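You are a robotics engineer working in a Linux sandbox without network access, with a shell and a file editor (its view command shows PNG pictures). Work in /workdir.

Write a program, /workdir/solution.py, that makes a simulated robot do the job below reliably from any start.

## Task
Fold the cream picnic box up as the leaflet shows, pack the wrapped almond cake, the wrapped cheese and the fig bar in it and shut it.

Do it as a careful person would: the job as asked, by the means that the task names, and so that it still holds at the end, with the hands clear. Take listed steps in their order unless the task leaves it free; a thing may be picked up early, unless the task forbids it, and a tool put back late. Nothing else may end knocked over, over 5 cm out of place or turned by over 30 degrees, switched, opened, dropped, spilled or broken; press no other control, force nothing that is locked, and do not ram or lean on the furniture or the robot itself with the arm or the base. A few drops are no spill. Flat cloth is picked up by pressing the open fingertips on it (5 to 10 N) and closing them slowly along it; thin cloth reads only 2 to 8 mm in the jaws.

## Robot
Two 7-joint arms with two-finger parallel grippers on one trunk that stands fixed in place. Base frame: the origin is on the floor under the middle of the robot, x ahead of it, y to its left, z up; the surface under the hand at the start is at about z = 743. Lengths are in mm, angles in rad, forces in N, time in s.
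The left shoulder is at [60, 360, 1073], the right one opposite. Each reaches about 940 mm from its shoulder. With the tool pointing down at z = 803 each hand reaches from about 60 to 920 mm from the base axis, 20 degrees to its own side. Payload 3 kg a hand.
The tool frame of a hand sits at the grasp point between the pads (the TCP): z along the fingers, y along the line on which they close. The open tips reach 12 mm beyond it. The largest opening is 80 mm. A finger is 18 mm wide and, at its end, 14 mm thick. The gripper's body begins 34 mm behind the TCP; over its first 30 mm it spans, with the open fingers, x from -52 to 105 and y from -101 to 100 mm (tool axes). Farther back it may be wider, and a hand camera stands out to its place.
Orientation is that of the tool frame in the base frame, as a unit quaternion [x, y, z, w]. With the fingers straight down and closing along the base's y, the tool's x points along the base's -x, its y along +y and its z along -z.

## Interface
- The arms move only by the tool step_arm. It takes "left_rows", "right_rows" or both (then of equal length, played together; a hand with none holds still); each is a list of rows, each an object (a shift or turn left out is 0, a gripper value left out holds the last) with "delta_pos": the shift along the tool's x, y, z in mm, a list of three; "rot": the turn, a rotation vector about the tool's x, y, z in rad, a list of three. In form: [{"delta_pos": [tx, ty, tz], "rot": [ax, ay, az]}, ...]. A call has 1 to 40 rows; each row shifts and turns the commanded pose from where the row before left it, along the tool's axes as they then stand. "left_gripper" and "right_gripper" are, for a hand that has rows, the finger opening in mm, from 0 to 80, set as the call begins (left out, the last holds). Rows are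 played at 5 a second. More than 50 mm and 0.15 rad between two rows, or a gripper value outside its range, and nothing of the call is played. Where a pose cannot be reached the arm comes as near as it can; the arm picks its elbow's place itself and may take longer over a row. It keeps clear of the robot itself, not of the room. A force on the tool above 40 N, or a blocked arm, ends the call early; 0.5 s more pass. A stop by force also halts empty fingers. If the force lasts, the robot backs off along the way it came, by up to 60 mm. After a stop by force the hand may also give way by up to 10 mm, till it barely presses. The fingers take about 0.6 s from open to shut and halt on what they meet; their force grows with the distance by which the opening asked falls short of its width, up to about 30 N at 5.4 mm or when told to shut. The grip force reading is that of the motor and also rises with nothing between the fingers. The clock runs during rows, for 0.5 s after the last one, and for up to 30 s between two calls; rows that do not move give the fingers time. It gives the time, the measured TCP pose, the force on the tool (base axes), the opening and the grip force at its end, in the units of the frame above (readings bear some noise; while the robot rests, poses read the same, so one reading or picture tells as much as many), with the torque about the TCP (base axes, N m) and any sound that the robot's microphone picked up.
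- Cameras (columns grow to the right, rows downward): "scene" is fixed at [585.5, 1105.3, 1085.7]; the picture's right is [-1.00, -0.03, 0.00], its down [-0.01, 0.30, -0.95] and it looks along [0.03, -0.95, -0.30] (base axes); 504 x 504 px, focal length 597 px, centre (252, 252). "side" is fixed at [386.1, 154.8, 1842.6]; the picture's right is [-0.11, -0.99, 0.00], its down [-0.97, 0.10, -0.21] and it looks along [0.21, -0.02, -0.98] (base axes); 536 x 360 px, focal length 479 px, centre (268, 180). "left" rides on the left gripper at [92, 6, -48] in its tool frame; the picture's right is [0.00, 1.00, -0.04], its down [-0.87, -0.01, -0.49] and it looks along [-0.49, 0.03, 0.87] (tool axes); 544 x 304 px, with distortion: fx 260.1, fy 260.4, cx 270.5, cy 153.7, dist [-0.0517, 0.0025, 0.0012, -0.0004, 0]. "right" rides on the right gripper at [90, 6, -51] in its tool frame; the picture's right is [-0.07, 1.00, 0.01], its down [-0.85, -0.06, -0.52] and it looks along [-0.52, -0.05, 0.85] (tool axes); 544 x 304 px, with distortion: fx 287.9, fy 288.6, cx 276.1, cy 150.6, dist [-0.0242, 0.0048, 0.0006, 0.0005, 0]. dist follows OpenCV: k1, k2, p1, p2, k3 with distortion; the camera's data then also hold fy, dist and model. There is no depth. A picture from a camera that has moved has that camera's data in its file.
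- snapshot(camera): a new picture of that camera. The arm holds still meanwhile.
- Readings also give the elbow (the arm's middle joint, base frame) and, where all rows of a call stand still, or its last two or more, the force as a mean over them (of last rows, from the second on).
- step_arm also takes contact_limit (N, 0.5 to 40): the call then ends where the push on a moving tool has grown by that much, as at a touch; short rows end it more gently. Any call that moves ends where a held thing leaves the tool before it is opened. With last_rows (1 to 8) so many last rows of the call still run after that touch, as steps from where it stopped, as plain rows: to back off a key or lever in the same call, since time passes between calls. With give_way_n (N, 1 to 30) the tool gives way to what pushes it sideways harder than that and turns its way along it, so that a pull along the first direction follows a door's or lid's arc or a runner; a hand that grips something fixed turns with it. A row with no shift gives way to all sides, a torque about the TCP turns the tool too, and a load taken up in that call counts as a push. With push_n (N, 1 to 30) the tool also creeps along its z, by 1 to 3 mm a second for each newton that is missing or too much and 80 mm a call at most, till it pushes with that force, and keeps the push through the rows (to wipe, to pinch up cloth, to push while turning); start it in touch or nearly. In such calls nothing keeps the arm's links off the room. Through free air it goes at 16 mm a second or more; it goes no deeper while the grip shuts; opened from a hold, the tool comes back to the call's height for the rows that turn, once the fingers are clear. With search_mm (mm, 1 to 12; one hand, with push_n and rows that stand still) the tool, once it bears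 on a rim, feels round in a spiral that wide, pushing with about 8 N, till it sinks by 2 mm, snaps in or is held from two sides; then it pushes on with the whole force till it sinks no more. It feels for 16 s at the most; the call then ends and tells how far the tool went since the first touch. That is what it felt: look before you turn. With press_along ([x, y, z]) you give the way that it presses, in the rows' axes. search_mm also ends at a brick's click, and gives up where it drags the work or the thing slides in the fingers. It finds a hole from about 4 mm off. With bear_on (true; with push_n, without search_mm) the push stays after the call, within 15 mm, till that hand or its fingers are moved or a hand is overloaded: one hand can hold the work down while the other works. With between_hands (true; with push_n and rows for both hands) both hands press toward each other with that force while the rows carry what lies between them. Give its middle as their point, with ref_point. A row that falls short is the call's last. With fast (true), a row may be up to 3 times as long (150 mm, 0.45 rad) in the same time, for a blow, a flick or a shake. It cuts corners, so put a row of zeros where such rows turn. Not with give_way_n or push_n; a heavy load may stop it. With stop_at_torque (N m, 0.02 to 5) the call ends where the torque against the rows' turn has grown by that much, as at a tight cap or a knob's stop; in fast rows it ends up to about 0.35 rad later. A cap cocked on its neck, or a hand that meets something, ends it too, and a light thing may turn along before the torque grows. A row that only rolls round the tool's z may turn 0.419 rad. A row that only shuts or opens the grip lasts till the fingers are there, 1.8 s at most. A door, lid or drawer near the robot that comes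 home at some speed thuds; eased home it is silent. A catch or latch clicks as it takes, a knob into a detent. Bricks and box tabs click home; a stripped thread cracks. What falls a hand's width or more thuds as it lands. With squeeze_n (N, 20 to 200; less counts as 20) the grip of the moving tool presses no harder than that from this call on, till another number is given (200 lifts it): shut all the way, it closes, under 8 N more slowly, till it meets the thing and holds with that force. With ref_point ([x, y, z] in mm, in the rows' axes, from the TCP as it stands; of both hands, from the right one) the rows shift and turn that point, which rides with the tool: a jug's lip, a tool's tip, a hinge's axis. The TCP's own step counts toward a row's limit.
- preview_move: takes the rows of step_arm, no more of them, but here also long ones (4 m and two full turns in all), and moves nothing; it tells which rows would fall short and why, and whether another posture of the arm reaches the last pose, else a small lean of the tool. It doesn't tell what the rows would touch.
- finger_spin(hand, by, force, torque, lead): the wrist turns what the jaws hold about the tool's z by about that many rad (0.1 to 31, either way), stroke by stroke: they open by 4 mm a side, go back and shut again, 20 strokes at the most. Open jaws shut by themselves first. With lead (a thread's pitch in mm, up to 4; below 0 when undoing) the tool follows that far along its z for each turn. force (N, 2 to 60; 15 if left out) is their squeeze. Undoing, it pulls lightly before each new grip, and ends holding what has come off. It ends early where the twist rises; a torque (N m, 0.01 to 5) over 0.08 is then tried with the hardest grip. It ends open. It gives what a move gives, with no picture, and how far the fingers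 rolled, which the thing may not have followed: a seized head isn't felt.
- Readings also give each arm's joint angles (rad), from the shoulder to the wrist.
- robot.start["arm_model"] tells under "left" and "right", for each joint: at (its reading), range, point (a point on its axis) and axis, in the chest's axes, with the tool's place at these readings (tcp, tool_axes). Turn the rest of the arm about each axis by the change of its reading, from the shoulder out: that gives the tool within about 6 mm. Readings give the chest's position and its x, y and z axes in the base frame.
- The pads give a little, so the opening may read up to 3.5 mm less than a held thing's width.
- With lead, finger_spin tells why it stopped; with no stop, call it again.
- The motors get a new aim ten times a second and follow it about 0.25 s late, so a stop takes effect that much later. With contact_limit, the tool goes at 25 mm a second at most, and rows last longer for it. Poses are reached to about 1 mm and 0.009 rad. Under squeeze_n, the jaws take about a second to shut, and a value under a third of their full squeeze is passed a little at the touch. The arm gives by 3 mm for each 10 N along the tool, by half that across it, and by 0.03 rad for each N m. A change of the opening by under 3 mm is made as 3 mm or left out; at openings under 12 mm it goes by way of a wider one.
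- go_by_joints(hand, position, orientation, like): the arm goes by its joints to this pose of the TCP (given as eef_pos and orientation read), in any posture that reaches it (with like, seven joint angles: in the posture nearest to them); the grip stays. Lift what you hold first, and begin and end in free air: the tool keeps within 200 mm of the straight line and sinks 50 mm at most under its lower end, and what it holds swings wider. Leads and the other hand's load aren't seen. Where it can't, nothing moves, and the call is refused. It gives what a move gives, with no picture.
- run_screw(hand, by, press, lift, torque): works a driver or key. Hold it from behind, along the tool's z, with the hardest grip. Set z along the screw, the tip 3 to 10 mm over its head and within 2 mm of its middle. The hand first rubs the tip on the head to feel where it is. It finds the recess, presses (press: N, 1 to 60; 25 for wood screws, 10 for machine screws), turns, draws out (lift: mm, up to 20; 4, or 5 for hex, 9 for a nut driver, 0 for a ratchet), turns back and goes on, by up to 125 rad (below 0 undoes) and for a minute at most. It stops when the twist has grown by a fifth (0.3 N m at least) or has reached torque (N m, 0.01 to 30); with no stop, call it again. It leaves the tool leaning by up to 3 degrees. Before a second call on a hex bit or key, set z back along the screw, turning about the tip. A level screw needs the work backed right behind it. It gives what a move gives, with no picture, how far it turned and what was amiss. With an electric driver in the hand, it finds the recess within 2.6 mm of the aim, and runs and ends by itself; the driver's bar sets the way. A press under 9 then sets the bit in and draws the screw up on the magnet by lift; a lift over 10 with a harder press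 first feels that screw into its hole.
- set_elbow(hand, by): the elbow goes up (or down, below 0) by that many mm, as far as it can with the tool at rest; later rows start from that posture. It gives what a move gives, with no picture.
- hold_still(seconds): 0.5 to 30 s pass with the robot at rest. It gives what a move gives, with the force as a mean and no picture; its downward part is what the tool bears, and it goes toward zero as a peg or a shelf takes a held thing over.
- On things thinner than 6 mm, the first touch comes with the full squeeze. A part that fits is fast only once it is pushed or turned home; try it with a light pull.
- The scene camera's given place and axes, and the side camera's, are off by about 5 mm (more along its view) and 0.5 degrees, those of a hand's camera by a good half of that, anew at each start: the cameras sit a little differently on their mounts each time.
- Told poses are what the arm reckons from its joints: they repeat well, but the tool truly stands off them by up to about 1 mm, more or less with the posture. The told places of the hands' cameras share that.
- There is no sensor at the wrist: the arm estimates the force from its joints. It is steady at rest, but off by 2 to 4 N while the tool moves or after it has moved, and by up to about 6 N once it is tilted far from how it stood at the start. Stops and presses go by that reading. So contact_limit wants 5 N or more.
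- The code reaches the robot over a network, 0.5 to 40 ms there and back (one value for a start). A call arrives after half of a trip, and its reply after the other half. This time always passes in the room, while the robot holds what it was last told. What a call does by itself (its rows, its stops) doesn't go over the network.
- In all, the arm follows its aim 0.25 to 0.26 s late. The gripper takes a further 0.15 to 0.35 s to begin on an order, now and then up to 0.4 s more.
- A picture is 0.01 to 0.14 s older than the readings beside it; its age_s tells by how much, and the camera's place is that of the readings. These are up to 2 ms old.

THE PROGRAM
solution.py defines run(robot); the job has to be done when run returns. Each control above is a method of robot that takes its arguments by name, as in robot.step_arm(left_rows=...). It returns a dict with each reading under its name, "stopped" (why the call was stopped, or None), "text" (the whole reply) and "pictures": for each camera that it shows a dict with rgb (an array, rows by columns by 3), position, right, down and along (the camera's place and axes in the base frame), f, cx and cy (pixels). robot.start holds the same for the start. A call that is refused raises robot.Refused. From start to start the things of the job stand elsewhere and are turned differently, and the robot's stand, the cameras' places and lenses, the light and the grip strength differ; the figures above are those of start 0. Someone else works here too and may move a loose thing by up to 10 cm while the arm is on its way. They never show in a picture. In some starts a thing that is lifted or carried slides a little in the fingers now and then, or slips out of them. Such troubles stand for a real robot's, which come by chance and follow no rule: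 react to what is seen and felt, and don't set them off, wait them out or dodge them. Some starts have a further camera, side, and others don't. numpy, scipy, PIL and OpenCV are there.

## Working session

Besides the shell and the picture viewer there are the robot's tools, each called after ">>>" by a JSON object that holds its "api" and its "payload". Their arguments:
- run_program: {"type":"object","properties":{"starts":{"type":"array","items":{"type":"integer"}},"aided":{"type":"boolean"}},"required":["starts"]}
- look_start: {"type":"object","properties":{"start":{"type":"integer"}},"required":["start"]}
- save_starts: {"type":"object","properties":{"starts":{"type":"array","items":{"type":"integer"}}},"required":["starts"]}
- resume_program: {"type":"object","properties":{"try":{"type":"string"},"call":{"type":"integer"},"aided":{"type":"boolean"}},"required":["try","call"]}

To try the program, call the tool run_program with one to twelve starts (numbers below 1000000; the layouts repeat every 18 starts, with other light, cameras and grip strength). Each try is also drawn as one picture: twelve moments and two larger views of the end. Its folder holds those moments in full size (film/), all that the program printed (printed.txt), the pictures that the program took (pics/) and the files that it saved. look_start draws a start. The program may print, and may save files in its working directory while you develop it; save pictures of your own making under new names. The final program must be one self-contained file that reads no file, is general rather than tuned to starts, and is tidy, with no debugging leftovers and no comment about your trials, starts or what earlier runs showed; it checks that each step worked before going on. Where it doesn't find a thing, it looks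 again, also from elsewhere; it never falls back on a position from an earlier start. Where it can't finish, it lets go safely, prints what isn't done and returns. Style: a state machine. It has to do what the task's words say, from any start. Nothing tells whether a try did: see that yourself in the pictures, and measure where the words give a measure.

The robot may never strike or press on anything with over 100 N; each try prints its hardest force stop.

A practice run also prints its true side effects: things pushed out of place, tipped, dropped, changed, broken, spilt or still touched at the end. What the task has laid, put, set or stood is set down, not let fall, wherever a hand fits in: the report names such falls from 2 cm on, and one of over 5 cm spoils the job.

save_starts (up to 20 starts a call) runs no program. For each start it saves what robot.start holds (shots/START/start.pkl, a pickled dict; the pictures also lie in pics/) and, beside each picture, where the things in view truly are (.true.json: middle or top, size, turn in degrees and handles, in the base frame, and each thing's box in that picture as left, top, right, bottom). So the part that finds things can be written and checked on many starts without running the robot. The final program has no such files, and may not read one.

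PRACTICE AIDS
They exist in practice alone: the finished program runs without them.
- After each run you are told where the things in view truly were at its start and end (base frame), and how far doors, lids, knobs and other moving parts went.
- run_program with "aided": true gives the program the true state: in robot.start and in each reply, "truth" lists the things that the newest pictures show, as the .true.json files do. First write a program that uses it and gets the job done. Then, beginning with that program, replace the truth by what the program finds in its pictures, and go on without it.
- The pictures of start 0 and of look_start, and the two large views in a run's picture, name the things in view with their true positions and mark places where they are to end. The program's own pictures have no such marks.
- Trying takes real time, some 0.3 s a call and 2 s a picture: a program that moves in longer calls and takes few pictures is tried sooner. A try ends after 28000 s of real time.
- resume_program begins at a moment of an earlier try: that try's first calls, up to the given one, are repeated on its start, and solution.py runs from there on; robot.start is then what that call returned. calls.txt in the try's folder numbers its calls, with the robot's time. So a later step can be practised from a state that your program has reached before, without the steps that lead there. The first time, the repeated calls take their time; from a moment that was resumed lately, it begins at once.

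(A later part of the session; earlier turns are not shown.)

```bash
cd /workdir && ls && wc -l src/*.py && cat src/e_job.py
```

```text
av.py
b.py
cam.py
e.sh
e1.py
ed.py
f1.py
f2.py
fv.py
g1.py
g2.py
g3.py
gv.py
h1.py
hv.py
jv.py
kin.py
l.sh
lib0.py
lib1.py
m1.py
m2.py
mk.py
mv.py
ortho_all.py
pics
pv.py
qv.py
runs
s1.py
s2.py
s3.py
s4.py
shots
solution.py
src
src_058
src_062
src_064
start0
sv.py
t.py
t1.py
t10.py
t11.py
t12.py
t2.py
t3.py
t4.py
t5.py
t6.py
t7.py
t8.py
t9.py
truth.py
tv.py
v
v1.py
v2.py
v3.py
v4.py
vl.py
w1.py
x1.py
x2.py
  173 src/a_head.py
  205 src/b_vision.py
   98 src/c_food.py
  260 src/d_arms.py
  714 src/e_job.py
   83 src/z_dev.py
 1533 total

# ---------------------------------------------------------------- the job

TRAY_PLACE = (500, 305, 3)      # (x, y, yaw) at which both arms reach all round the tray
LID_PLACE = (575, 150, 32)      # the same for the lid
SLOTS = {CAKE: (-34, 32, 90), CHEESE: (38, 32, 90), FIG_BAR: (22, -47, 0)}     # (x, y, yaw) in the tray
BACK_EARS = {"far back ear": 170, "near back ear": 157}         # the angles to push them to
FRONT_EARS = {"near front ear": 125, "far front ear": 125}
RIM_TURN = rot(Z, 180)          # the right hand across the front wall, its camera away from the robot
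FRONT_TURN = rot(X, 30) @ rot(Z, 90)        # the right hand along the front wall, leaning away from the lid
LOCKED = {"front": 90, "top": 81, "inner": 98}
WING_MIDDLE = 254


class Job:
    """The state machine. Each state is a method that names the next one.

    The find and check states look at how far the job has come and choose the step that is due. The others do that
    step and hand back to them. After a setback the hands let go, and the box is looked for again."""

    def __init__(self, robot):
        self.arms = Arms(robot)
        self.mounts = {camera: np.zeros(6) for camera in (*HANDS, SCENE)}
        self.lens = {}
        for hand in HANDS:
            picture, (position, axes) = robot.start["pictures"][hand], self.arms.pose(hand)
            self.lens[hand] = (picture["position"] - position) @ axes, picture["along"] @ axes
        self.table_level = {hand: 0.0 for hand in HANDS}
        self.box, self.folds, self.blank_views, self.casts = Frame((570, 190, NOMINAL_TABLE), 0), {}, [], {}
        self.locked = self.folded_up = self.carrying = False
        self.food, self.to_pack, self.room = None, list(SLOTS), {}
        self.state, self.attempt = "find_blank", 0

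    def run(self):
        visits = Counter()
        while self.state != "done":
            step = self.state, len(self.to_pack)
            visits[step] += 1
            self.attempt = visits[step]
            if self.attempt > (12 if self.state.startswith(("find", "check", "recover")) else 4):
                self.state = "give_up"
            try:
                self.state = getattr(self, self.state)()
            except Setback as setback:
                print(f"{self.state}: {setback}")
                self.state = "recover"

    # ---- setbacks

    def let_go(self):
        """Put back what is carried, and draw both hands clear; one that steadies the box goes last."""
        if self.carrying:
            self.carrying = False
            self.arms.go(RIGHT, self.arms.shifted(RIGHT, 70 * Z), self.food.grip(75), step=20, free=True)
            self.set_down(self.food.frame)
        heights = {hand: self.arms.point(hand)[2] - self.box.origin[2] for hand in HANDS}
        if max(heights.values()) < 100 and not self.arms.pinching:
            self.arms.part(35)
        for hand in sorted(HANDS, key=lambda hand: hand in self.arms.pinching):
            if self.arms.gap(hand) < 14:
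                self.arms.grip(hand, 30)
            self.arms.withdraw(hand, 40, max(0, 260 - heights[hand]))
        for hand in (RIGHT, LEFT):
            self.arms.go(hand, self.arms.home[hand], free=True)
            self.arms.unwind(hand)

    def recover(self):
        self.let_go()
        if not self.folds:
            return "find_blank"
        self.box_has_moved()
        return "check_lid" if self.locked else "check_tray"

    def give_up(self):
        undone = [] if self.folded_up else ["folding the box"]
        undone += [f"packing the {name}" for name in self.to_pack] + ["shutting the lid"]
        print("Not done:", ", ".join(undone))
        try:
            self.let_go()
        except Setback as setback:
            print(f"The hands may not be clear: {setback}")
        return "done"

    # ---- looking

    def view(self, camera):
        if camera in HANDS:
            self.arms.wait(0.5)
        return View(camera, self.arms.call("snapshot", camera=camera)["pictures"][camera], self.mounts)

    def look(self, targets, distance, slant):
        """Views for {hand: (point, yaw)}: its camera looks at the point from that distance, slant off the vertical."""
        paths = {}
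        for hand, (point, yaw) in targets.items():
            place, along = self.lens[hand]
            axes = rot(Z, yaw) @ rot(Y, np.degrees(np.arccos(along[2])) - slant) @ DOWN
            paths[hand] = [(point - axes @ (place + distance * along), axes)]
        self.arms.move(paths, gap=80, free=True)
        for hand in targets:
            self.arms.unwind(hand)
        return [self.view(hand) for hand in targets]

    def survey(self, left, right, slant=43):
        """Views from all cameras; each hand looks at (a point of the box, from that yaw)."""
        targets = {hand: (self.box.world(point), yaw) for hand, (point, yaw) in zip(HANDS, (left, right))}
        return self.look(targets, 330, slant) + [self.view(SCENE)]

    def survey_tray(self):
        return self.survey(((0, 60, 0), self.box.yaw - 90), ((0, -60, 0), self.box.yaw + 90))

    def sight(self, views, frame, folds, loose=(), **options):
        sighting = Sighting(views, BOX, frame, folds, loose, **options)
        require(sighting.agreement() > 0.36, "the box does not look as expected")
        self.box, self.folds = sighting.frame, sighting.values

    def measure(self, views, *panels):
        """Update the box's frame and the angles of these panels."""
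        unsure = [name for panel in panels for name in carried_by(panel)]
        frame = Sighting(views, BOX, self.box, self.folds, ignored=unsure, reaches=(28, 14, 7, 4)).frame
        folds = dict(self.folds)
        for panel in panels:
            folds.update(likeliest(views, frame, folds, panel, self.guesses(panel)))
        self.sight(views, frame, folds, [panel for panel in panels if not panel.endswith("ear")], reaches=(8, 4, 3))

    def guesses(self, panel):
        """The angles at which a panel may stand, with those of the panels that it has been folded together with."""
        if panel == "front" and "top" in self.folds:
            rolls = [{"top": 0, "inner": 0}, {"top": 55, "inner": 45}]
            return [{"front": angle, **roll} for angle in sweep(35, 70, 2.5) for roll in rolls] + [LOCKED]
        if panel == "back" and self.folds.get("lid", 0) > 0:
            return [{"back": back, "lid": lid} for back in sweep(0, 90, 10) for lid in sweep(0, 90, 10)]
        return [{panel: angle} for angle in sweep(-7.5, 105, 2.5)]

    def short_of(self, panels, angle):
        return [panel for panel in panels if self.folds.get(panel, 0) < angle]

    def box_has_moved(self):
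        """Whether the scene camera shows the box elsewhere; if so, its frame follows."""
        scene = self.view(SCENE)
        here = Sighting([scene], BOX, self.box, self.folds, reaches=(2,))
        best = Sighting([scene], BOX, scan_for_box(scene, self.box, self.folds, 180, 60), self.folds)
        moved = best.agreement() > here.agreement() + 0.2
        if moved:
            self.box = best.frame
        return moved

    def check_box_in_place(self):
        require(not self.box_has_moved(), "the box has been moved")

    def pinch(self, hand, approach, grip, gap=40):
        self.arms.go(hand, approach, gap=gap, free=True)
        self.check_box_in_place()
        self.arms.go(hand, grip, step=15)
        self.arms.pinch(hand)

    def release(self, hand):
        self.arms.grip(hand, 40)
        self.arms.withdraw(hand, 40, 60)

    # ---- the flat blank

    def find_blank(self):
        def candidates():
            yield self.view(SCENE)
            for y in (230, 120):
                yield from self.look({LEFT: (np.array([600, y, NOMINAL_TABLE]), -20)}, 520, 15)

        for view in candidates():
            frame = scan_for_box(view, Frame((570, 190, NOMINAL_TABLE), 0), {}, 240, 88)
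            sighting = Sighting([view], BOX, frame, {}, height_doubt=10)
            if sighting.agreement() > 0.55:
                break
        else:
            raise Setback("the flat box is not to be seen")
        self.box = sighting.frame
        views = self.survey(((0, 110, 0), -90), ((0, -20, 0), 90))
        views += self.survey(((0, 200, 0), -15), ((0, -90, 0), 15), slant=30)
        self.mounts.update({camera: np.zeros(6) for camera in self.mounts})
        self.sight(views, self.box, {}, height_doubt=10, calibrate=True, reaches=(30, 12, 6, 3))
        require(all(Sighting(part, BOX, self.box, {}, reaches=(2,)).agreement() > 0.6 for part in (views[:3], views[3:])),
                "the views of the flat box disagree")
        self.blank_views = views
        self.casts = {camera: card_cast([v for v in views if v.camera == camera], self.box) for camera in self.mounts}
        return "crease_sides" if self.room_between_arms() > 5 else "turn_blank"

    def room_between_arms(self):
        """The angle by which the near side lies to the right of the left arm when that reaches for the far side."""
        x, y = self.box.world((SIDE_X + SIDE_DEPTH, 0, 0))[:2] - SHOULDER[LEFT]
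        return self.box.yaw - np.degrees(np.arctan2(y, x))

    def turn_blank(self):
        """Push the lid's end of the blank toward the robot, so that it swings round its other end."""
        squeeze = Squeeze(self.arms, self.box.at((0, 225, 0)), WINGS, self.table_level)
        beside = Stance(squeeze.edge + 8, 5, -12)
        self.arms.go(RIGHT, self.arms.shifted(RIGHT, -120 * Y), free=True)
        self.arms.go(LEFT, *[squeeze.pose(LEFT, beside._replace(x=x, z=z)) for x, z in ((60, 120), (beside.x, 40))], gap=0)
        self.check_box_in_place()
        self.arms.go(LEFT, squeeze.pose(LEFT, beside), step=6)
        self.arms.touch_down(LEFT)
        beside = beside._replace(z=squeeze.contact(LEFT)[2] + 0.9)
        self.arms.go(LEFT, squeeze.pose(LEFT, beside._replace(z=beside.z + 1)))
        turns = sweep(0, 15 - self.room_between_arms(), 1)
        self.arms.go(LEFT, *[squeeze.pose(LEFT, beside, squeeze.frame.swung((0, -370, 0), yaw=a)) for a in turns])
        self.arms.withdraw(LEFT, 40, 100)
        return "find_blank"

    def crease_sides(self):
        """Take the blank by its side edges, carry it to the work place, and squeeze it till both creases buckle."""
        squeeze = Squeeze(self.arms, self.box, SIDES, self.table_level)
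        edge = squeeze.edge
        beside = Stance(edge + 6, 4, -2.5)
        self.arms.move({LEFT: [self.box.pose((100, 200, 200))], RIGHT: [self.box.pose((-170, -90, 60))]}, free=True)
        self.arms.go(RIGHT, squeeze.pose(RIGHT, beside._replace(z=20)), step=20)
        self.arms.go(LEFT, self.box.pose((130, 0, 140)), squeeze.pose(LEFT, beside._replace(z=20)), step=25)
        self.check_box_in_place()
        squeeze.go(beside, step=5, free=True)
        self.arms.touch_down(*HANDS)
        levels = [squeeze.contact(hand)[2] for hand in HANDS]
        self.table_level.update(zip(HANDS, levels - np.mean(levels)))
        squeeze.frame = self.box = self.box.at((0, 0, np.mean(levels)))
        squeeze.go(beside._replace(z=1.8), step=1.5, free=True)
        self.sight(self.blank_views, self.box, {}, calibrate=True, reaches=(6, 3))
        squeeze.frame = self.box
        lifted, held = Stance(edge, 6, -2.5, push=7), Stance(edge, 20, -8, up=12, push=9)
        squeeze.go(beside._replace(z=0.5), Stance(edge + 0.5, 0.5, -2.5), lifted._replace(z=1), lifted, step=1.5)
        # The edges walk up the fingers: the blank hangs on one finger of each hand while the other takes hold deeper.
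        squeeze.go(Stance(edge, 6, -2.5, push=7, finger=42, swivel=3),
                   Stance(edge, 28, -2.5, push=7, finger=42, swivel=3, roll=15),
                   Stance(edge, 28, -2.5, push=7, finger=42, roll=15),
                   Stance(edge, 20, -2.5, up=14, push=8, finger=-42, swivel=-3, roll=15),
                   Stance(edge, 28, -2.5, up=14, push=8, finger=-42, swivel=-3, roll=-7),
                   Stance(edge, 28, -2.5, up=14, push=8, finger=-42, roll=-7),
                   held, step=4, turn=2.3)
        squeeze.check_hold(held)
        squeeze.carry(held, [self.box.toward(TRAY_PLACE, share) for share in sweep(0, 1, 0.1)])
        squeeze.check_hold(held)
        self.box, self.folds = squeeze.frame, dict.fromkeys(SIDES.panels, 36)
        squeeze.go(held._replace(z=16, push=16), squeeze.buckling(18, -8, 270, 24), step=1.5)
        squeeze.go(*[squeeze.buckling(a, (a - 44) / 3, min(330, 15 * a), 24) for a in sweep(20, 62, 3)])
        eased = squeeze.ease(60, 36)
        squeeze.go(eased._replace(x=edge + 5), Stance(edge, 130), step=20)
        return "check_tray"

    # ---- the tray

    def check_tray(self):
        self.measure(self.survey_tray(), *SIDES.panels, *BACK_EARS)
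        if len(self.short_of(SIDES.panels, 8)) == 2:
            self.folds = {}
            return "find_blank"
        if self.short_of(SIDES.panels, SIDES.enough - 5 * (not self.short_of(BACK_EARS, 45))):
            return "raise_sides"
        if not self.box.near(TRAY_PLACE):
            return "move_box"
        return "fold_back_ears" if self.short_of(BACK_EARS, 83) else "hold_tray"

    def raise_sides(self):
        squeeze = Squeeze(self.arms, self.box, SIDES, self.table_level)
        self.arms.move({LEFT: [self.box.pose((150, 200, 200))], RIGHT: [self.box.pose((-170, -190, 170))]}, free=True)
        squeeze.hover(self.folds)
        self.check_box_in_place()
        squeeze.nip([self.box.toward(TRAY_PLACE, share) for share in sweep(0, 1, 0.34)])
        self.box = squeeze.frame
        self.folds.update(dict.fromkeys(SIDES.panels, 76))
        squeeze.overfold(66)
        squeeze.go(Stance(135, 25), Stance(140, 130), step=20)
        return "check_tray"

    def side_grip(self, sign, y, tilt, reach=27, lift=0, lean=10):
        """The pose that pinches the far (sign 1) or the near side wall, the camera over the tray."""
        wall = rot(Y, sign * lean)
        point = (sign * SIDE_X, y, CARD / 2 + lift) + wall @ (0, 0, reach)
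        return self.box.pose(point, wall @ rot(X, -tilt) @ rot(Z, -90 * sign))

    def near_grip(self, reach=27, **changes):
        return self.side_grip(-1, -60, -10, reach, **changes)

    def far_grip(self, reach=27, **changes):
        return self.side_grip(1, 60, 15, reach, **changes)

    def rim_grip(self, reach=20, lift=0):
        return self.box.pose((0, RIM_Y, reach + lift), RIM_TURN)
< truncated lines 357-490 >
...ock_front(self):
        """Pinch the rolled wall and rock the hand: forward lifts the tabs over their slots, back drives them in."""
        for lift_first in (True, False, False, True, False):
            if lift_first:
                self.arms.go(RIGHT, self.astride(-96, 17, -12), step=3, turn=3)
                self.arms.go(RIGHT, *[self.astride(-99, 17, -12)] * 3, gap=0)
                self.arms.go(RIGHT, self.astride(-97, 18, -4), self.astride(-97, 19, 2), turn=1.5)
                self.arms.wait(3)
                self.arms.clicks = 0
                self.arms.go(RIGHT, self.astride(-97, 19, 9), turn=1.2)
            else:
                self.arms.go(RIGHT, self.astride(-97, 19, 4), step=3, turn=3)
                self.arms.grip(RIGHT, 0)
            self.arms.go(RIGHT, self.astride(-98, 18, 0), self.astride(-100, 17, -7), turn=1.2)
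            self.arms.grip(RIGHT, 20)
            self.arms.go(RIGHT, self.astride(RIM_Y, 14, 0), self.astride(RIM_Y, 4, 0), step=1.5)
            if self.arms.clicks >= 2:
                break
        require(self.arms.clicks >= 2, "the front wall's tabs have not clicked")
        self.locked = True
        self.folds.update(dict.fromkeys((*SIDES.panels, *FRONT_EARS), 89), **LOCKED)
        self.arms.grip(RIGHT, 40)
        self.arms.withdraw(RIGHT, 90)
        self.release(LEFT)
        self.measure(self.survey_tray())
        return "move_box"

    # ---- the lid

    def check_lid(self):
        views = self.survey(((0, 220, 60), self.box.yaw - 130), ((0, 60, 30), self.box.yaw + 70))
        swung = self.folds.get("lid", 0) > 0
        self.measure(views, "back", *["lid"] * swung)
        self.measure(views, "flap", *WINGS.panels)
        if not self.box.near(LID_PLACE):
            return "move_box"
        if not self.folded_up:
            if self.folds["back"] < 15 or self.folds["flap"] < 25:
                return "fold_back"
            if self.short_of(WINGS.panels, 12):
                return "crease_wings"
            if self.short_of(WINGS.panels, WINGS.enough):
                return "raise_wings"
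        self.folded_up = True
        return "find_food" if self.to_pack else "shut_lid"

    def fold_back(self):
        """Tip the tray so that the flap can be pinched, then fold the back wall and the flap by it."""
        def tipped(share):
            return flat.at((0, 0, 15 * np.sqrt(share))).swung((0, FRONT_Y, 0), pitch=17 * share)

        def flap_grip(back, lid, flap, reach=18, share=0):
            point = folded("flap", (0, FLAP_Y + reach, CARD / 2), {"back": back, "lid": lid, "flap": flap})
            return tipped(share).pose(point, rot(X, back + lid + flap - 90))

        flat, shares = self.box, sweep(0, 1, 0.07) ** 2
        hanging = self.folds["back"] - 2.7, -2, self.folds["flap"] * (self.folds["flap"] > 12)
        self.pinch(RIGHT, self.rim_grip(90), self.rim_grip())
        tipping = self.carry_box([tipped(s) for s in shares])
        self.arms.go(LEFT, flat.pose((0, 330, 260), rot(X, -45)), flap_grip(*hanging, 110, 1), gap=80, free=True)
        self.arms.go(RIGHT, *tipping)
        self.arms.go(LEFT, flap_grip(*hanging, 18, 1), step=15)
        self.arms.pinch(LEFT)
        self.arms.move({LEFT: [flap_grip(15 - 15 * s, 10 - 10 * s, 0, 19 - s, s) for s in shares[::-1]],
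                        RIGHT: tipping[::-1]})
        self.arms.go(LEFT, *[flap_grip(a, 15, -5, 19) for a in sweep(18, 86, 4)])
        self.folds.update(back=26, lid=-2)
        self.arms.wait(3)
        self.arms.go(LEFT, *[flap_grip(a, 10, 0) for a in sweep(85, 45, 5)],
                     *[flap_grip(45, 10, a) for a in sweep(5, 105, 5)])
        self.folds.update(flap=54)
        self.arms.wait(3)
        self.arms.go(LEFT, *[flap_grip(45, 10, a) for a in sweep(100, 55, 5)],
                     *[flap_grip(a, -2, 54) for a in sweep(51, 27, 3)])
        self.arms.grip(LEFT, 60)
        self.arms.withdraw(LEFT, 85)
        self.release(RIGHT)
        return "check_lid"

    def lid_frames(self, first, last):
        """The frames of the lid, at the middle of its wings, as it swings about the back crease."""
        level = self.box.at((0, WING_MIDDLE, 0))
        return [level.swung((0, BACK_Y - WING_MIDDLE, 0), pitch=pitch) for pitch in sweep(first, last, 2.4)]

    def crease_wings(self):
        """Press the lid flat, which tips the tray up, and squeeze it till the creases of both wings buckle."""
        frames = self.lid_frames(0, self.folds["back"] - 3)
        squeeze = Squeeze(self.arms, frames[0], WINGS, self.table_level)
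        edge = squeeze.edge
        # Swivelled, the raised finger of each hand presses the lid flat while the other comes down beside the wing.
        over = Stance(edge + 6, 18, -2.5, up=12, finger=-31, swivel=15, roll=20)
        held = Stance(edge, 16, -8, up=12, push=9, roll=2)
        for hand in HANDS:
            self.arms.go(hand, squeeze.pose(hand, over._replace(z=150, lean=0)), gap=60, free=True)
        self.check_box_in_place()
        squeeze.go(over._replace(z=80, lean=0), step=25)
        squeeze.go(over, step=6)
        squeeze.go(over._replace(x=edge, push=5), step=2)
        squeeze.go(over._replace(x=edge, push=5, swivel=0),
                   Stance(edge, 14, -2.5, up=12, push=5, finger=-43, swivel=-10, roll=20),
                   Stance(edge, 14, -2.5, up=12, push=5, finger=-43, swivel=-10, roll=6),
                   Stance(edge, 14, -2.5, up=12, push=6, finger=-43, roll=6),
                   held, step=4, turn=2.5)
        squeeze.check_hold(held)
        bent = squeeze.buckling(16, -9, 310, 22)
        squeeze.go(Stance(edge, 13, -9, up=12, push=16), bent, step=1.5)
        squeeze.go(*[bent._replace(push=push) for push in (25, 27, 27)])
        squeeze.go(*[squeeze.buckling(a, (a - 45) / 3, 310, 27) for a in (*sweep(17, 32, 1), *sweep(35, 62, 3))])
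        self.folds.update(dict.fromkeys(WINGS.panels, 36))
        eased = squeeze.ease(60, 48)
        squeeze.carry(eased, frames)
        squeeze.go(eased._replace(x=edge + 5, z=eased.z - 5), Stance(edge + 5, 130), step=15)
        return "check_lid"

    def raise_wings(self):
        frames = self.lid_frames(self.folds["back"] - 1.5, 0)
        squeeze = Squeeze(self.arms, frames[0], WINGS, self.table_level)
        self.arms.go(LEFT, frames[0].pose((150, 30, 170)), free=True)
        squeeze.hover(self.folds)
        self.check_box_in_place()
        squeeze.nip(frames)
        self.folds.update(dict.fromkeys(WINGS.panels, 88))
        squeeze.overfold(108)
        squeeze.carry(squeeze.pushing(108, 0), frames[:0:-1])
        squeeze.go(Stance(125, 25, 10), Stance(140, 130), step=15)
        return "check_lid"

    # ---- packing

    def find_food(self):
        """Find the next food; one that lies too close to another for the fingers waits for a later turn."""
        def next_food():
            return max(self.to_pack, key=lambda name: min(self.room.get(name, 2), 2))

        name, table, views = next_food(), self.box.origin[2], []
        self.arms.go(LEFT, self.box.pose((100, 330, 260)), free=True)
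        for x, y, yaw in ((620, -170, 0), (600, -230, 70), (550, -380, -20), (560, 100, 60)):
            views += self.look({RIGHT: (np.array([x, y, table]), yaw)}, 420, 25)
            frame, score = spot_food(name, views, self.casts, table)
            if score > 0.75:
                break
        require(score > 0.3, f"the {name} is not to be seen")
        views = [self.look({RIGHT: (frame.origin, yaw)}, 230, 35)[0] for yaw in (-30, 30, 95)]
        foods = {other: Food(other, views, self.casts, table) for other in SLOTS}
        self.food = foods.pop(name)
        if not self.food.found:
            return "find_food"
        self.room[name] = self.food.choose_grip([food for food in foods.values() if food.found])
        return "pick_food" if next_food() == name else "find_food"

    def steady_grip_force(self):
        forces = []
        for _ in range(3):
            self.arms.wait(0.5)
            forces.append(self.arms.grip_force(RIGHT))
        return np.mean(forces)

    def grip_gently(self):
        """Close in tiny steps till the jaws just press: a millimetre more would bring their full force.

        The jaws make no small moves, so they open again before each step. The cake is too soft to be felt for sure,
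        so they close on it only as far as its width allows."""
        deepest = 0.7 + 0.3 * self.attempt if self.food.name == CAKE else 6
        for gap in self.food.width - np.arange(-4.5, deepest, 0.2):
            self.arms.grip(RIGHT, gap + 4.5)
            self.arms.grip(RIGHT, gap)
            if self.arms.grip_force(RIGHT) > 1 and self.steady_grip_force() > 1.2:
                break

    def pick_food(self):
        food = self.food
        self.arms.go(RIGHT, food.grip(100), food.grip(50), free=True)
        view = self.view(RIGHT)
        if food.likeness(view, food.frame) < 0.4:
            return self.leave_food("has been moved")
        food.refit(view)
        self.arms.go(RIGHT, food.grip(30), gap=food.width + 11, free=True)
        if food.likeness(self.view(RIGHT), food.frame) < 0.4:
            return self.leave_food("has been moved")
        self.arms.go(RIGHT, food.grip(13), step=3)
        if self.arms.lag(RIGHT) > 2.5:
            self.room[food.name] = -np.inf
            return self.leave_food("has no room for the fingers")
        self.arms.go(RIGHT, food.grip(GRIP_HEIGHT), step=3)
        self.grip_gently()
        self.arms.go(RIGHT, food.grip(24), step=4)
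        self.arms.wait(1)
        view = self.view(RIGHT)
        if food.likeness(view, food.held(self.arms.pose(RIGHT))) < max(0.25, food.likeness(view, food.frame)):
            return self.leave_food("has not come up")
        self.carrying = True
        return "place_food"

    def leave_food(self, reason):
        print(f"The {self.food.name} {reason}.")
        self.carrying = False
        self.arms.grip(RIGHT, max(self.arms.gap(RIGHT), self.food.width + 9))
        self.arms.withdraw(RIGHT, 100)
        return "find_food"

    def set_down(self, frame):
        self.arms.go(RIGHT, self.food.grip(28, frame), step=15, free=True)
        self.arms.go(RIGHT, self.food.grip(GRIP_HEIGHT + 1, frame), step=4)
        self.arms.grip(RIGHT, self.food.width + 9)
        self.carrying = False
        self.arms.withdraw(RIGHT, 85)

    def place_food(self):
        food, (x, y, yaw) = self.food, SLOTS[self.food.name]
        slot = Frame(self.box.world((x, y, CARD)), self.box.yaw + yaw)
        above = food.grip(80, slot)
        self.arms.go(RIGHT, self.arms.shifted(RIGHT, Z * (above[0] - self.arms.aim[RIGHT][0])), above, step=20, turn=6)
        if self.box_has_moved():
            return "place_food"
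        if food.likeness(self.view(RIGHT), food.held(self.arms.pose(RIGHT))) < 0.25:
            return self.leave_food("has slipped")
        self.set_down(slot)
        if food.likeness(self.view(RIGHT), slot) < 0.25:
            return self.leave_food("is not in its place")
        self.to_pack.remove(food.name)
        self.room.clear()
        return "find_food" if self.to_pack else "check_lid"

    # ---- shutting

    def shut_lid(self):
        """Swing the lid over with the left hand, tuck the flap in with the right, and press the lid home."""
        def bends(swing, flap=0):
            back = min(90, swing - np.interp(swing, (24, 98), (-2, 8)))
            return {"back": back, "lid": swing - back, "flap": flap}

        def on_lid(swing, reach, off=0):
            return folded("lid", (0, LID_Y + reach, -off), bends(swing))

        def hooking(swing, reach=173, tilt=None):
            tilt = tilt or np.interp(swing, (24, 90, 120, 150), (58, 10, 10, 36))
            off = 20 * np.tan(np.radians(max(0, 90 - swing - tilt)))
            return self.box.pose(on_lid(swing, reach, off), rot(X, -tilt), (0, 40, 12))

        def pressing(swing, tilt=None):
            """One finger presses on the lid; without a tilt given, the other stands behind the back wall."""
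            point = on_lid(swing, 70)
            tilt = tilt or np.degrees(np.arccos((BACK_Y + 2 - point[1]) / 80))
            return self.box.pose(point, rot(X, -tilt), (0, -40, 12))

        def in_front(y, z):
            return self.box.pose((0, y, z), FRONT_TURN, (-FINGER_HALF, 0, 12))

        def tucking(swing, flap):
            reach = min(30, on_lid(swing, FLAP_Y - LID_Y, -CARD / 2)[2] - 71)
            return in_front(*folded("flap", (0, FLAP_Y + reach, 0), bends(swing, flap))[1:])

        below = np.clip(self.folds["back"] - 8, 12, 17)
        self.arms.go(RIGHT, in_front(-150, 110), gap=60, free=True)
        self.arms.set_elbow(RIGHT, self.box.origin[2] + 350)
        self.arms.go(RIGHT, in_front(-135, 75), free=True)
        self.arms.go(LEFT, self.box.pose((0, 400, 260), rot(X, -30)), hooking(below, 260), gap=80, free=True)
        self.check_box_in_place()
        self.arms.go(RIGHT, in_front(-120, 42), in_front(FRONT_Y - 3, 42), step=10)
        self.arms.go(LEFT, hooking(below), step=20)
        self.arms.go(LEFT, *[hooking(a) for a in sweep(below + 3, 120, 3.5)])
        self.folds.update(back=52, lid=45)
        self.arms.go(RIGHT, in_front(-170, 50), in_front(-190, 115), step=25)
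        self.arms.go(LEFT, *[hooking(a) for a in sweep(123, 150, 3)])
        self.arms.go(LEFT, hooking(150, 95), hooking(150, 90, 27), pressing(150, 27), step=10)
        self.arms.go(LEFT, pressing(150), pressing(156), pressing(161), step=4, turn=3)
        self.arms.go(RIGHT, tucking(161, 30), step=20)
        self.arms.go(RIGHT, *[tucking(161, a) for a in sweep(36, 102, 6)])
        swings = sweep(162, 171, 1)
        self.arms.move({LEFT: [pressing(a) for a in swings], RIGHT: [tucking(a, 102) for a in swings]})
        self.arms.go(RIGHT, in_front(-110, 75), in_front(-110, 110), step=8)
        self.arms.go(LEFT, *[pressing(a) for a in sweep(172, 179, 1)])
        self.press_lid()
        self.arms.withdraw(LEFT, 60, 100)
        return "check_shut"

    def press_lid(self):
        def over_flap(z):
            return self.box.pose((0, -78, z), FRONT_TURN, (FINGER_HALF, 0, 12))

        self.arms.go(RIGHT, over_flap(100), gap=60, step=20, free=True)
        self.arms.go(RIGHT, over_flap(66), step=10)
        self.arms.go(RIGHT, over_flap(52), step=2)
        self.arms.wait(4)
        self.arms.go(RIGHT, over_flap(70), step=10)
        self.arms.withdraw(RIGHT, 100)
        return "check_shut"

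    def check_shut(self):
        views, folds = self.survey_tray(), {**self.folds, "back": 88, "lid": 92, "flap": 87}
        folds.update(likeliest(views, self.box, folds, "lid", self.guesses("lid")))
        shut = Sighting(views, BOX, self.box, folds, ["lid"], reaches=(20, 10, 5, 3))
        if shut.agreement() < 0.65 or shut.values["lid"] < 78:
            return "check_lid"
        return "done" if shut.values["lid"] > 87 else "press_lid"


def run(robot):
    Job(robot).run()
```

```bash
cd /workdir && sed -n 255,400p src/e_job.py
```

```text
        return "fold_back_ears" if self.short_of(BACK_EARS, 83) else "hold_tray"

    def raise_sides(self):
        squeeze = Squeeze(self.arms, self.box, SIDES, self.table_level)
        self.arms.move({LEFT: [self.box.pose((150, 200, 200))], RIGHT: [self.box.pose((-170, -190, 170))]}, free=True)
        squeeze.hover(self.folds)
        self.check_box_in_place()
        squeeze.nip([self.box.toward(TRAY_PLACE, share) for share in sweep(0, 1, 0.34)])
        self.box = squeeze.frame
        self.folds.update(dict.fromkeys(SIDES.panels, 76))
        squeeze.overfold(66)
        squeeze.go(Stance(135, 25), Stance(140, 130), step=20)
        return "check_tray"

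    def side_grip(self, sign, y, tilt, reach=27, lift=0, lean=10):
        """The pose that pinches the far (sign 1) or the near side wall, the camera over the tray."""
        wall = rot(Y, sign * lean)
        point = (sign * SIDE_X, y, CARD / 2 + lift) + wall @ (0, 0, reach)
        return self.box.pose(point, wall @ rot(X, -tilt) @ rot(Z, -90 * sign))

    def near_grip(self, reach=27, **changes):
        return self.side_grip(-1, -60, -10, reach, **changes)

    def far_grip(self, reach=27, **changes):
        return self.side_grip(1, 60, 15, reach, **changes)

    def rim_grip(self, reach=20, lift=0):
        return self.box.pose((0, RIM_Y, reach + lift), RIM_TURN)

    def carry_box(self, frames):
        """The poses of the right hand that take the box, which it pinches, along these frames."""
        position, axes = self.arms.aim[RIGHT]
        return [(frame.world(self.box.local(position)), frame.axes @ self.box.axes.T @ axes) for frame in frames]

    def move_box(self):
        place, grip = (LID_PLACE, self.rim_grip) if self.locked else (TRAY_PLACE, self.near_grip)
        self.arms.go(LEFT, self.arms.shifted(LEFT, 100 * Y + 40 * Z), free=True)
        self.pinch(RIGHT, grip(100), grip())
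        frames = [self.box.toward(place, share) for share in sweep(0, 1, 0.1)]
        self.arms.go(RIGHT, *self.carry_box([frame.at(3 * Z) for frame in frames] + frames[-1:]), step=12, turn=2.5)
        self.box = frames[-1]
        self.release(RIGHT)
        return "check_lid" if self.locked else "check_tray"

    def fold_ear(self, hand, ear, top):
        """Sweep an ear inward past square with the shut fingers, and let its crease set."""
        side, _, (_, end, _), _ = PANELS[ear]
        sign, wall = PANELS[side][2][0], self.folds[side]
        wall_is_free = sign == end

        def behind(angle, lift=0):
            """The fingers lean with a free wall, lest they push it upright and drive the ear into the floor. They turn
            a narrow flank to such a wall, and to the leaflet on the far side."""
            height, lean = (20, np.interp(angle, (90, 130), (14, 0))) if wall_is_free else (30, 0)
            x = SIDE_X + (height - CARD) * cosd(wall) + 15 * cosd(angle) - 36 * sind(angle)
            y = EAR_Y + 36 * cosd(angle) + 15 * sind(angle)
            yaw = 15 if wall_is_free else np.interp(angle, (-25, 60), (20, 90)) if sign > 0 else -90
            turn = rot(Y, sign * lean) @ rot(X, -10 * end) @ rot(Z, yaw)
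            return self.box.pose((sign * x, end * y, height + lift), turn)

        self.arms.go(hand, behind(-30, 70), gap=0, free=True)
        self.arms.go(hand, *[behind(a) for a in sweep(-30, top, 8)], step=20)
        self.folds[ear] = 0.575 * top
        self.arms.wait(4)
        self.arms.go(hand, *[behind(a) for a in sweep(top, 50, 18)], behind(50, 80), step=20)

    def fold_back_ears(self):
        self.pinch(RIGHT, self.near_grip(110), self.near_grip())
        for ear in self.short_of(BACK_EARS, 83):
            self.fold_ear(LEFT, ear, BACK_EARS[ear])
        self.release(RIGHT)
        return "check_tray"

    # ---- the front wall

    def hold_tray(self):
        self.pinch(LEFT, self.far_grip(110), self.far_grip())
        self.folds["far side"] = 80
        return "check_front" if "front" in self.folds else "fold_front_ears"

    def check_front(self):
        target = self.box.world((-20, -110, 30))
        views = [self.look({RIGHT: (target, self.box.yaw + yaw)}, 290, 40)[0] for yaw in (90, 20)]
        self.measure(views + [self.view(SCENE)], "front", *FRONT_EARS)
        if self.folds["front"] > 80:
            return "straddle_front"
        if self.folds["front"] > 35:
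            return "roll_front"
        return "fold_front_ears" if self.short_of(FRONT_EARS, 58) else "raise_front"

    def fold_front_ears(self):
        for ear in self.short_of(FRONT_EARS, 58):
            self.fold_ear(RIGHT, ear, FRONT_EARS[ear])
        return "check_front"

    def raise_front(self):
        """Lift the tray by its far wall, slip a finger under the front wall's edge and swing it up."""
        def pad(y, z):
            return self.box.pose((55, y, z), rot(X, 25), (0, -22, -4))

        def under(angle, reach):
            return pad(*folded("front", (0, FRONT_Y - reach, 0), {"front": angle})[1:])

        self.arms.go(RIGHT, pad(-226, 100), gap=44, free=True)
        self.arms.go(LEFT, self.far_grip(lift=32), step=6)
        self.arms.go(RIGHT, pad(-226, 26), step=12)
        self.arms.go(RIGHT, pad(-211, 26), step=5)
        self.arms.move({LEFT: [self.far_grip(lift=lift) for lift in np.linspace(32, 0, 8)],
                        RIGHT: [under(a, 109) for a in np.linspace(14, 22, 8)]})
        self.arms.go(RIGHT, *[under(a, 107) for a in sweep(25, 92, 4)])
        self.folds.update(front=48)
        self.arms.wait(3)
        self.arms.go(RIGHT, *[under(a, 108) for a in sweep(88, 46, 6)], pad(-190, 76), pad(-200, 130))
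        return "check_front"

    def roll_front(self):
        """Push the front wall up and roll it over, one finger keeping the near side wall upright."""
        def straddle(x, y, z, tilt):
            return self.box.pose((x + 80 * sind(40) * cosd(tilt), y, z), rot(Z, 40) @ rot(X, -tilt), (-FINGER_HALF, -40, 12))

        def rising(angle):
            return straddle(-128, -110 - 109 * cosd(angle), 109 * sind(angle) - 14, np.interp(angle, (50, 80), (20, 37)))

        def rolling(angle):
            reach = np.interp(angle, (50, 95), (43, 55))
            _, y, z = folded("top", (0, TOP_Y - reach, 0), {"front": 90, "top": angle})
            return straddle(-99.3, y, z, max(2, np.degrees(np.arcsin((z - 46) / 80))))

        self.arms.move({LEFT: [self.far_grip(lean=1)], RIGHT: [straddle(-128, -205, 150, 20)]}, step=25)
        if self.folds.get("top", 0) < 25:
            self.arms.go(RIGHT, straddle(-128, -205, 66, 20), step=25, free=True)
            self.arms.go(RIGHT, *[rising(a) for a in sweep(50, 90, 5)], straddle(-128, -106, 95, 37))
        else:
            self.arms.go(RIGHT, straddle(-128, -150, 95, 37), straddle(-128, -106, 95, 37), step=15)
        self.arms.go(RIGHT, straddle(-99, -104, 95, 37), step=5)
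        self.folds.update(front=52, top=55, inner=45)
        self.arms.go(RIGHT, *[rolling(a) for a in sweep(6, 102, 6)])

        position, axes = self.arms.aim[RIGHT]
        x, y, z = self.box.local(position + axes @ (0, -46.5, 12))

        def pinning(yaw, gap=80):
            return self.box.pose((x, y, z), rot(Z, yaw), (0, -gap / 2 - 6.5, 12))

        self.arms.go(RIGHT, *[pinning(yaw) for yaw in sweep(47, 180, 7.5)])
        for gap in np.linspace(80, y + 98, 7)[1:]:
```

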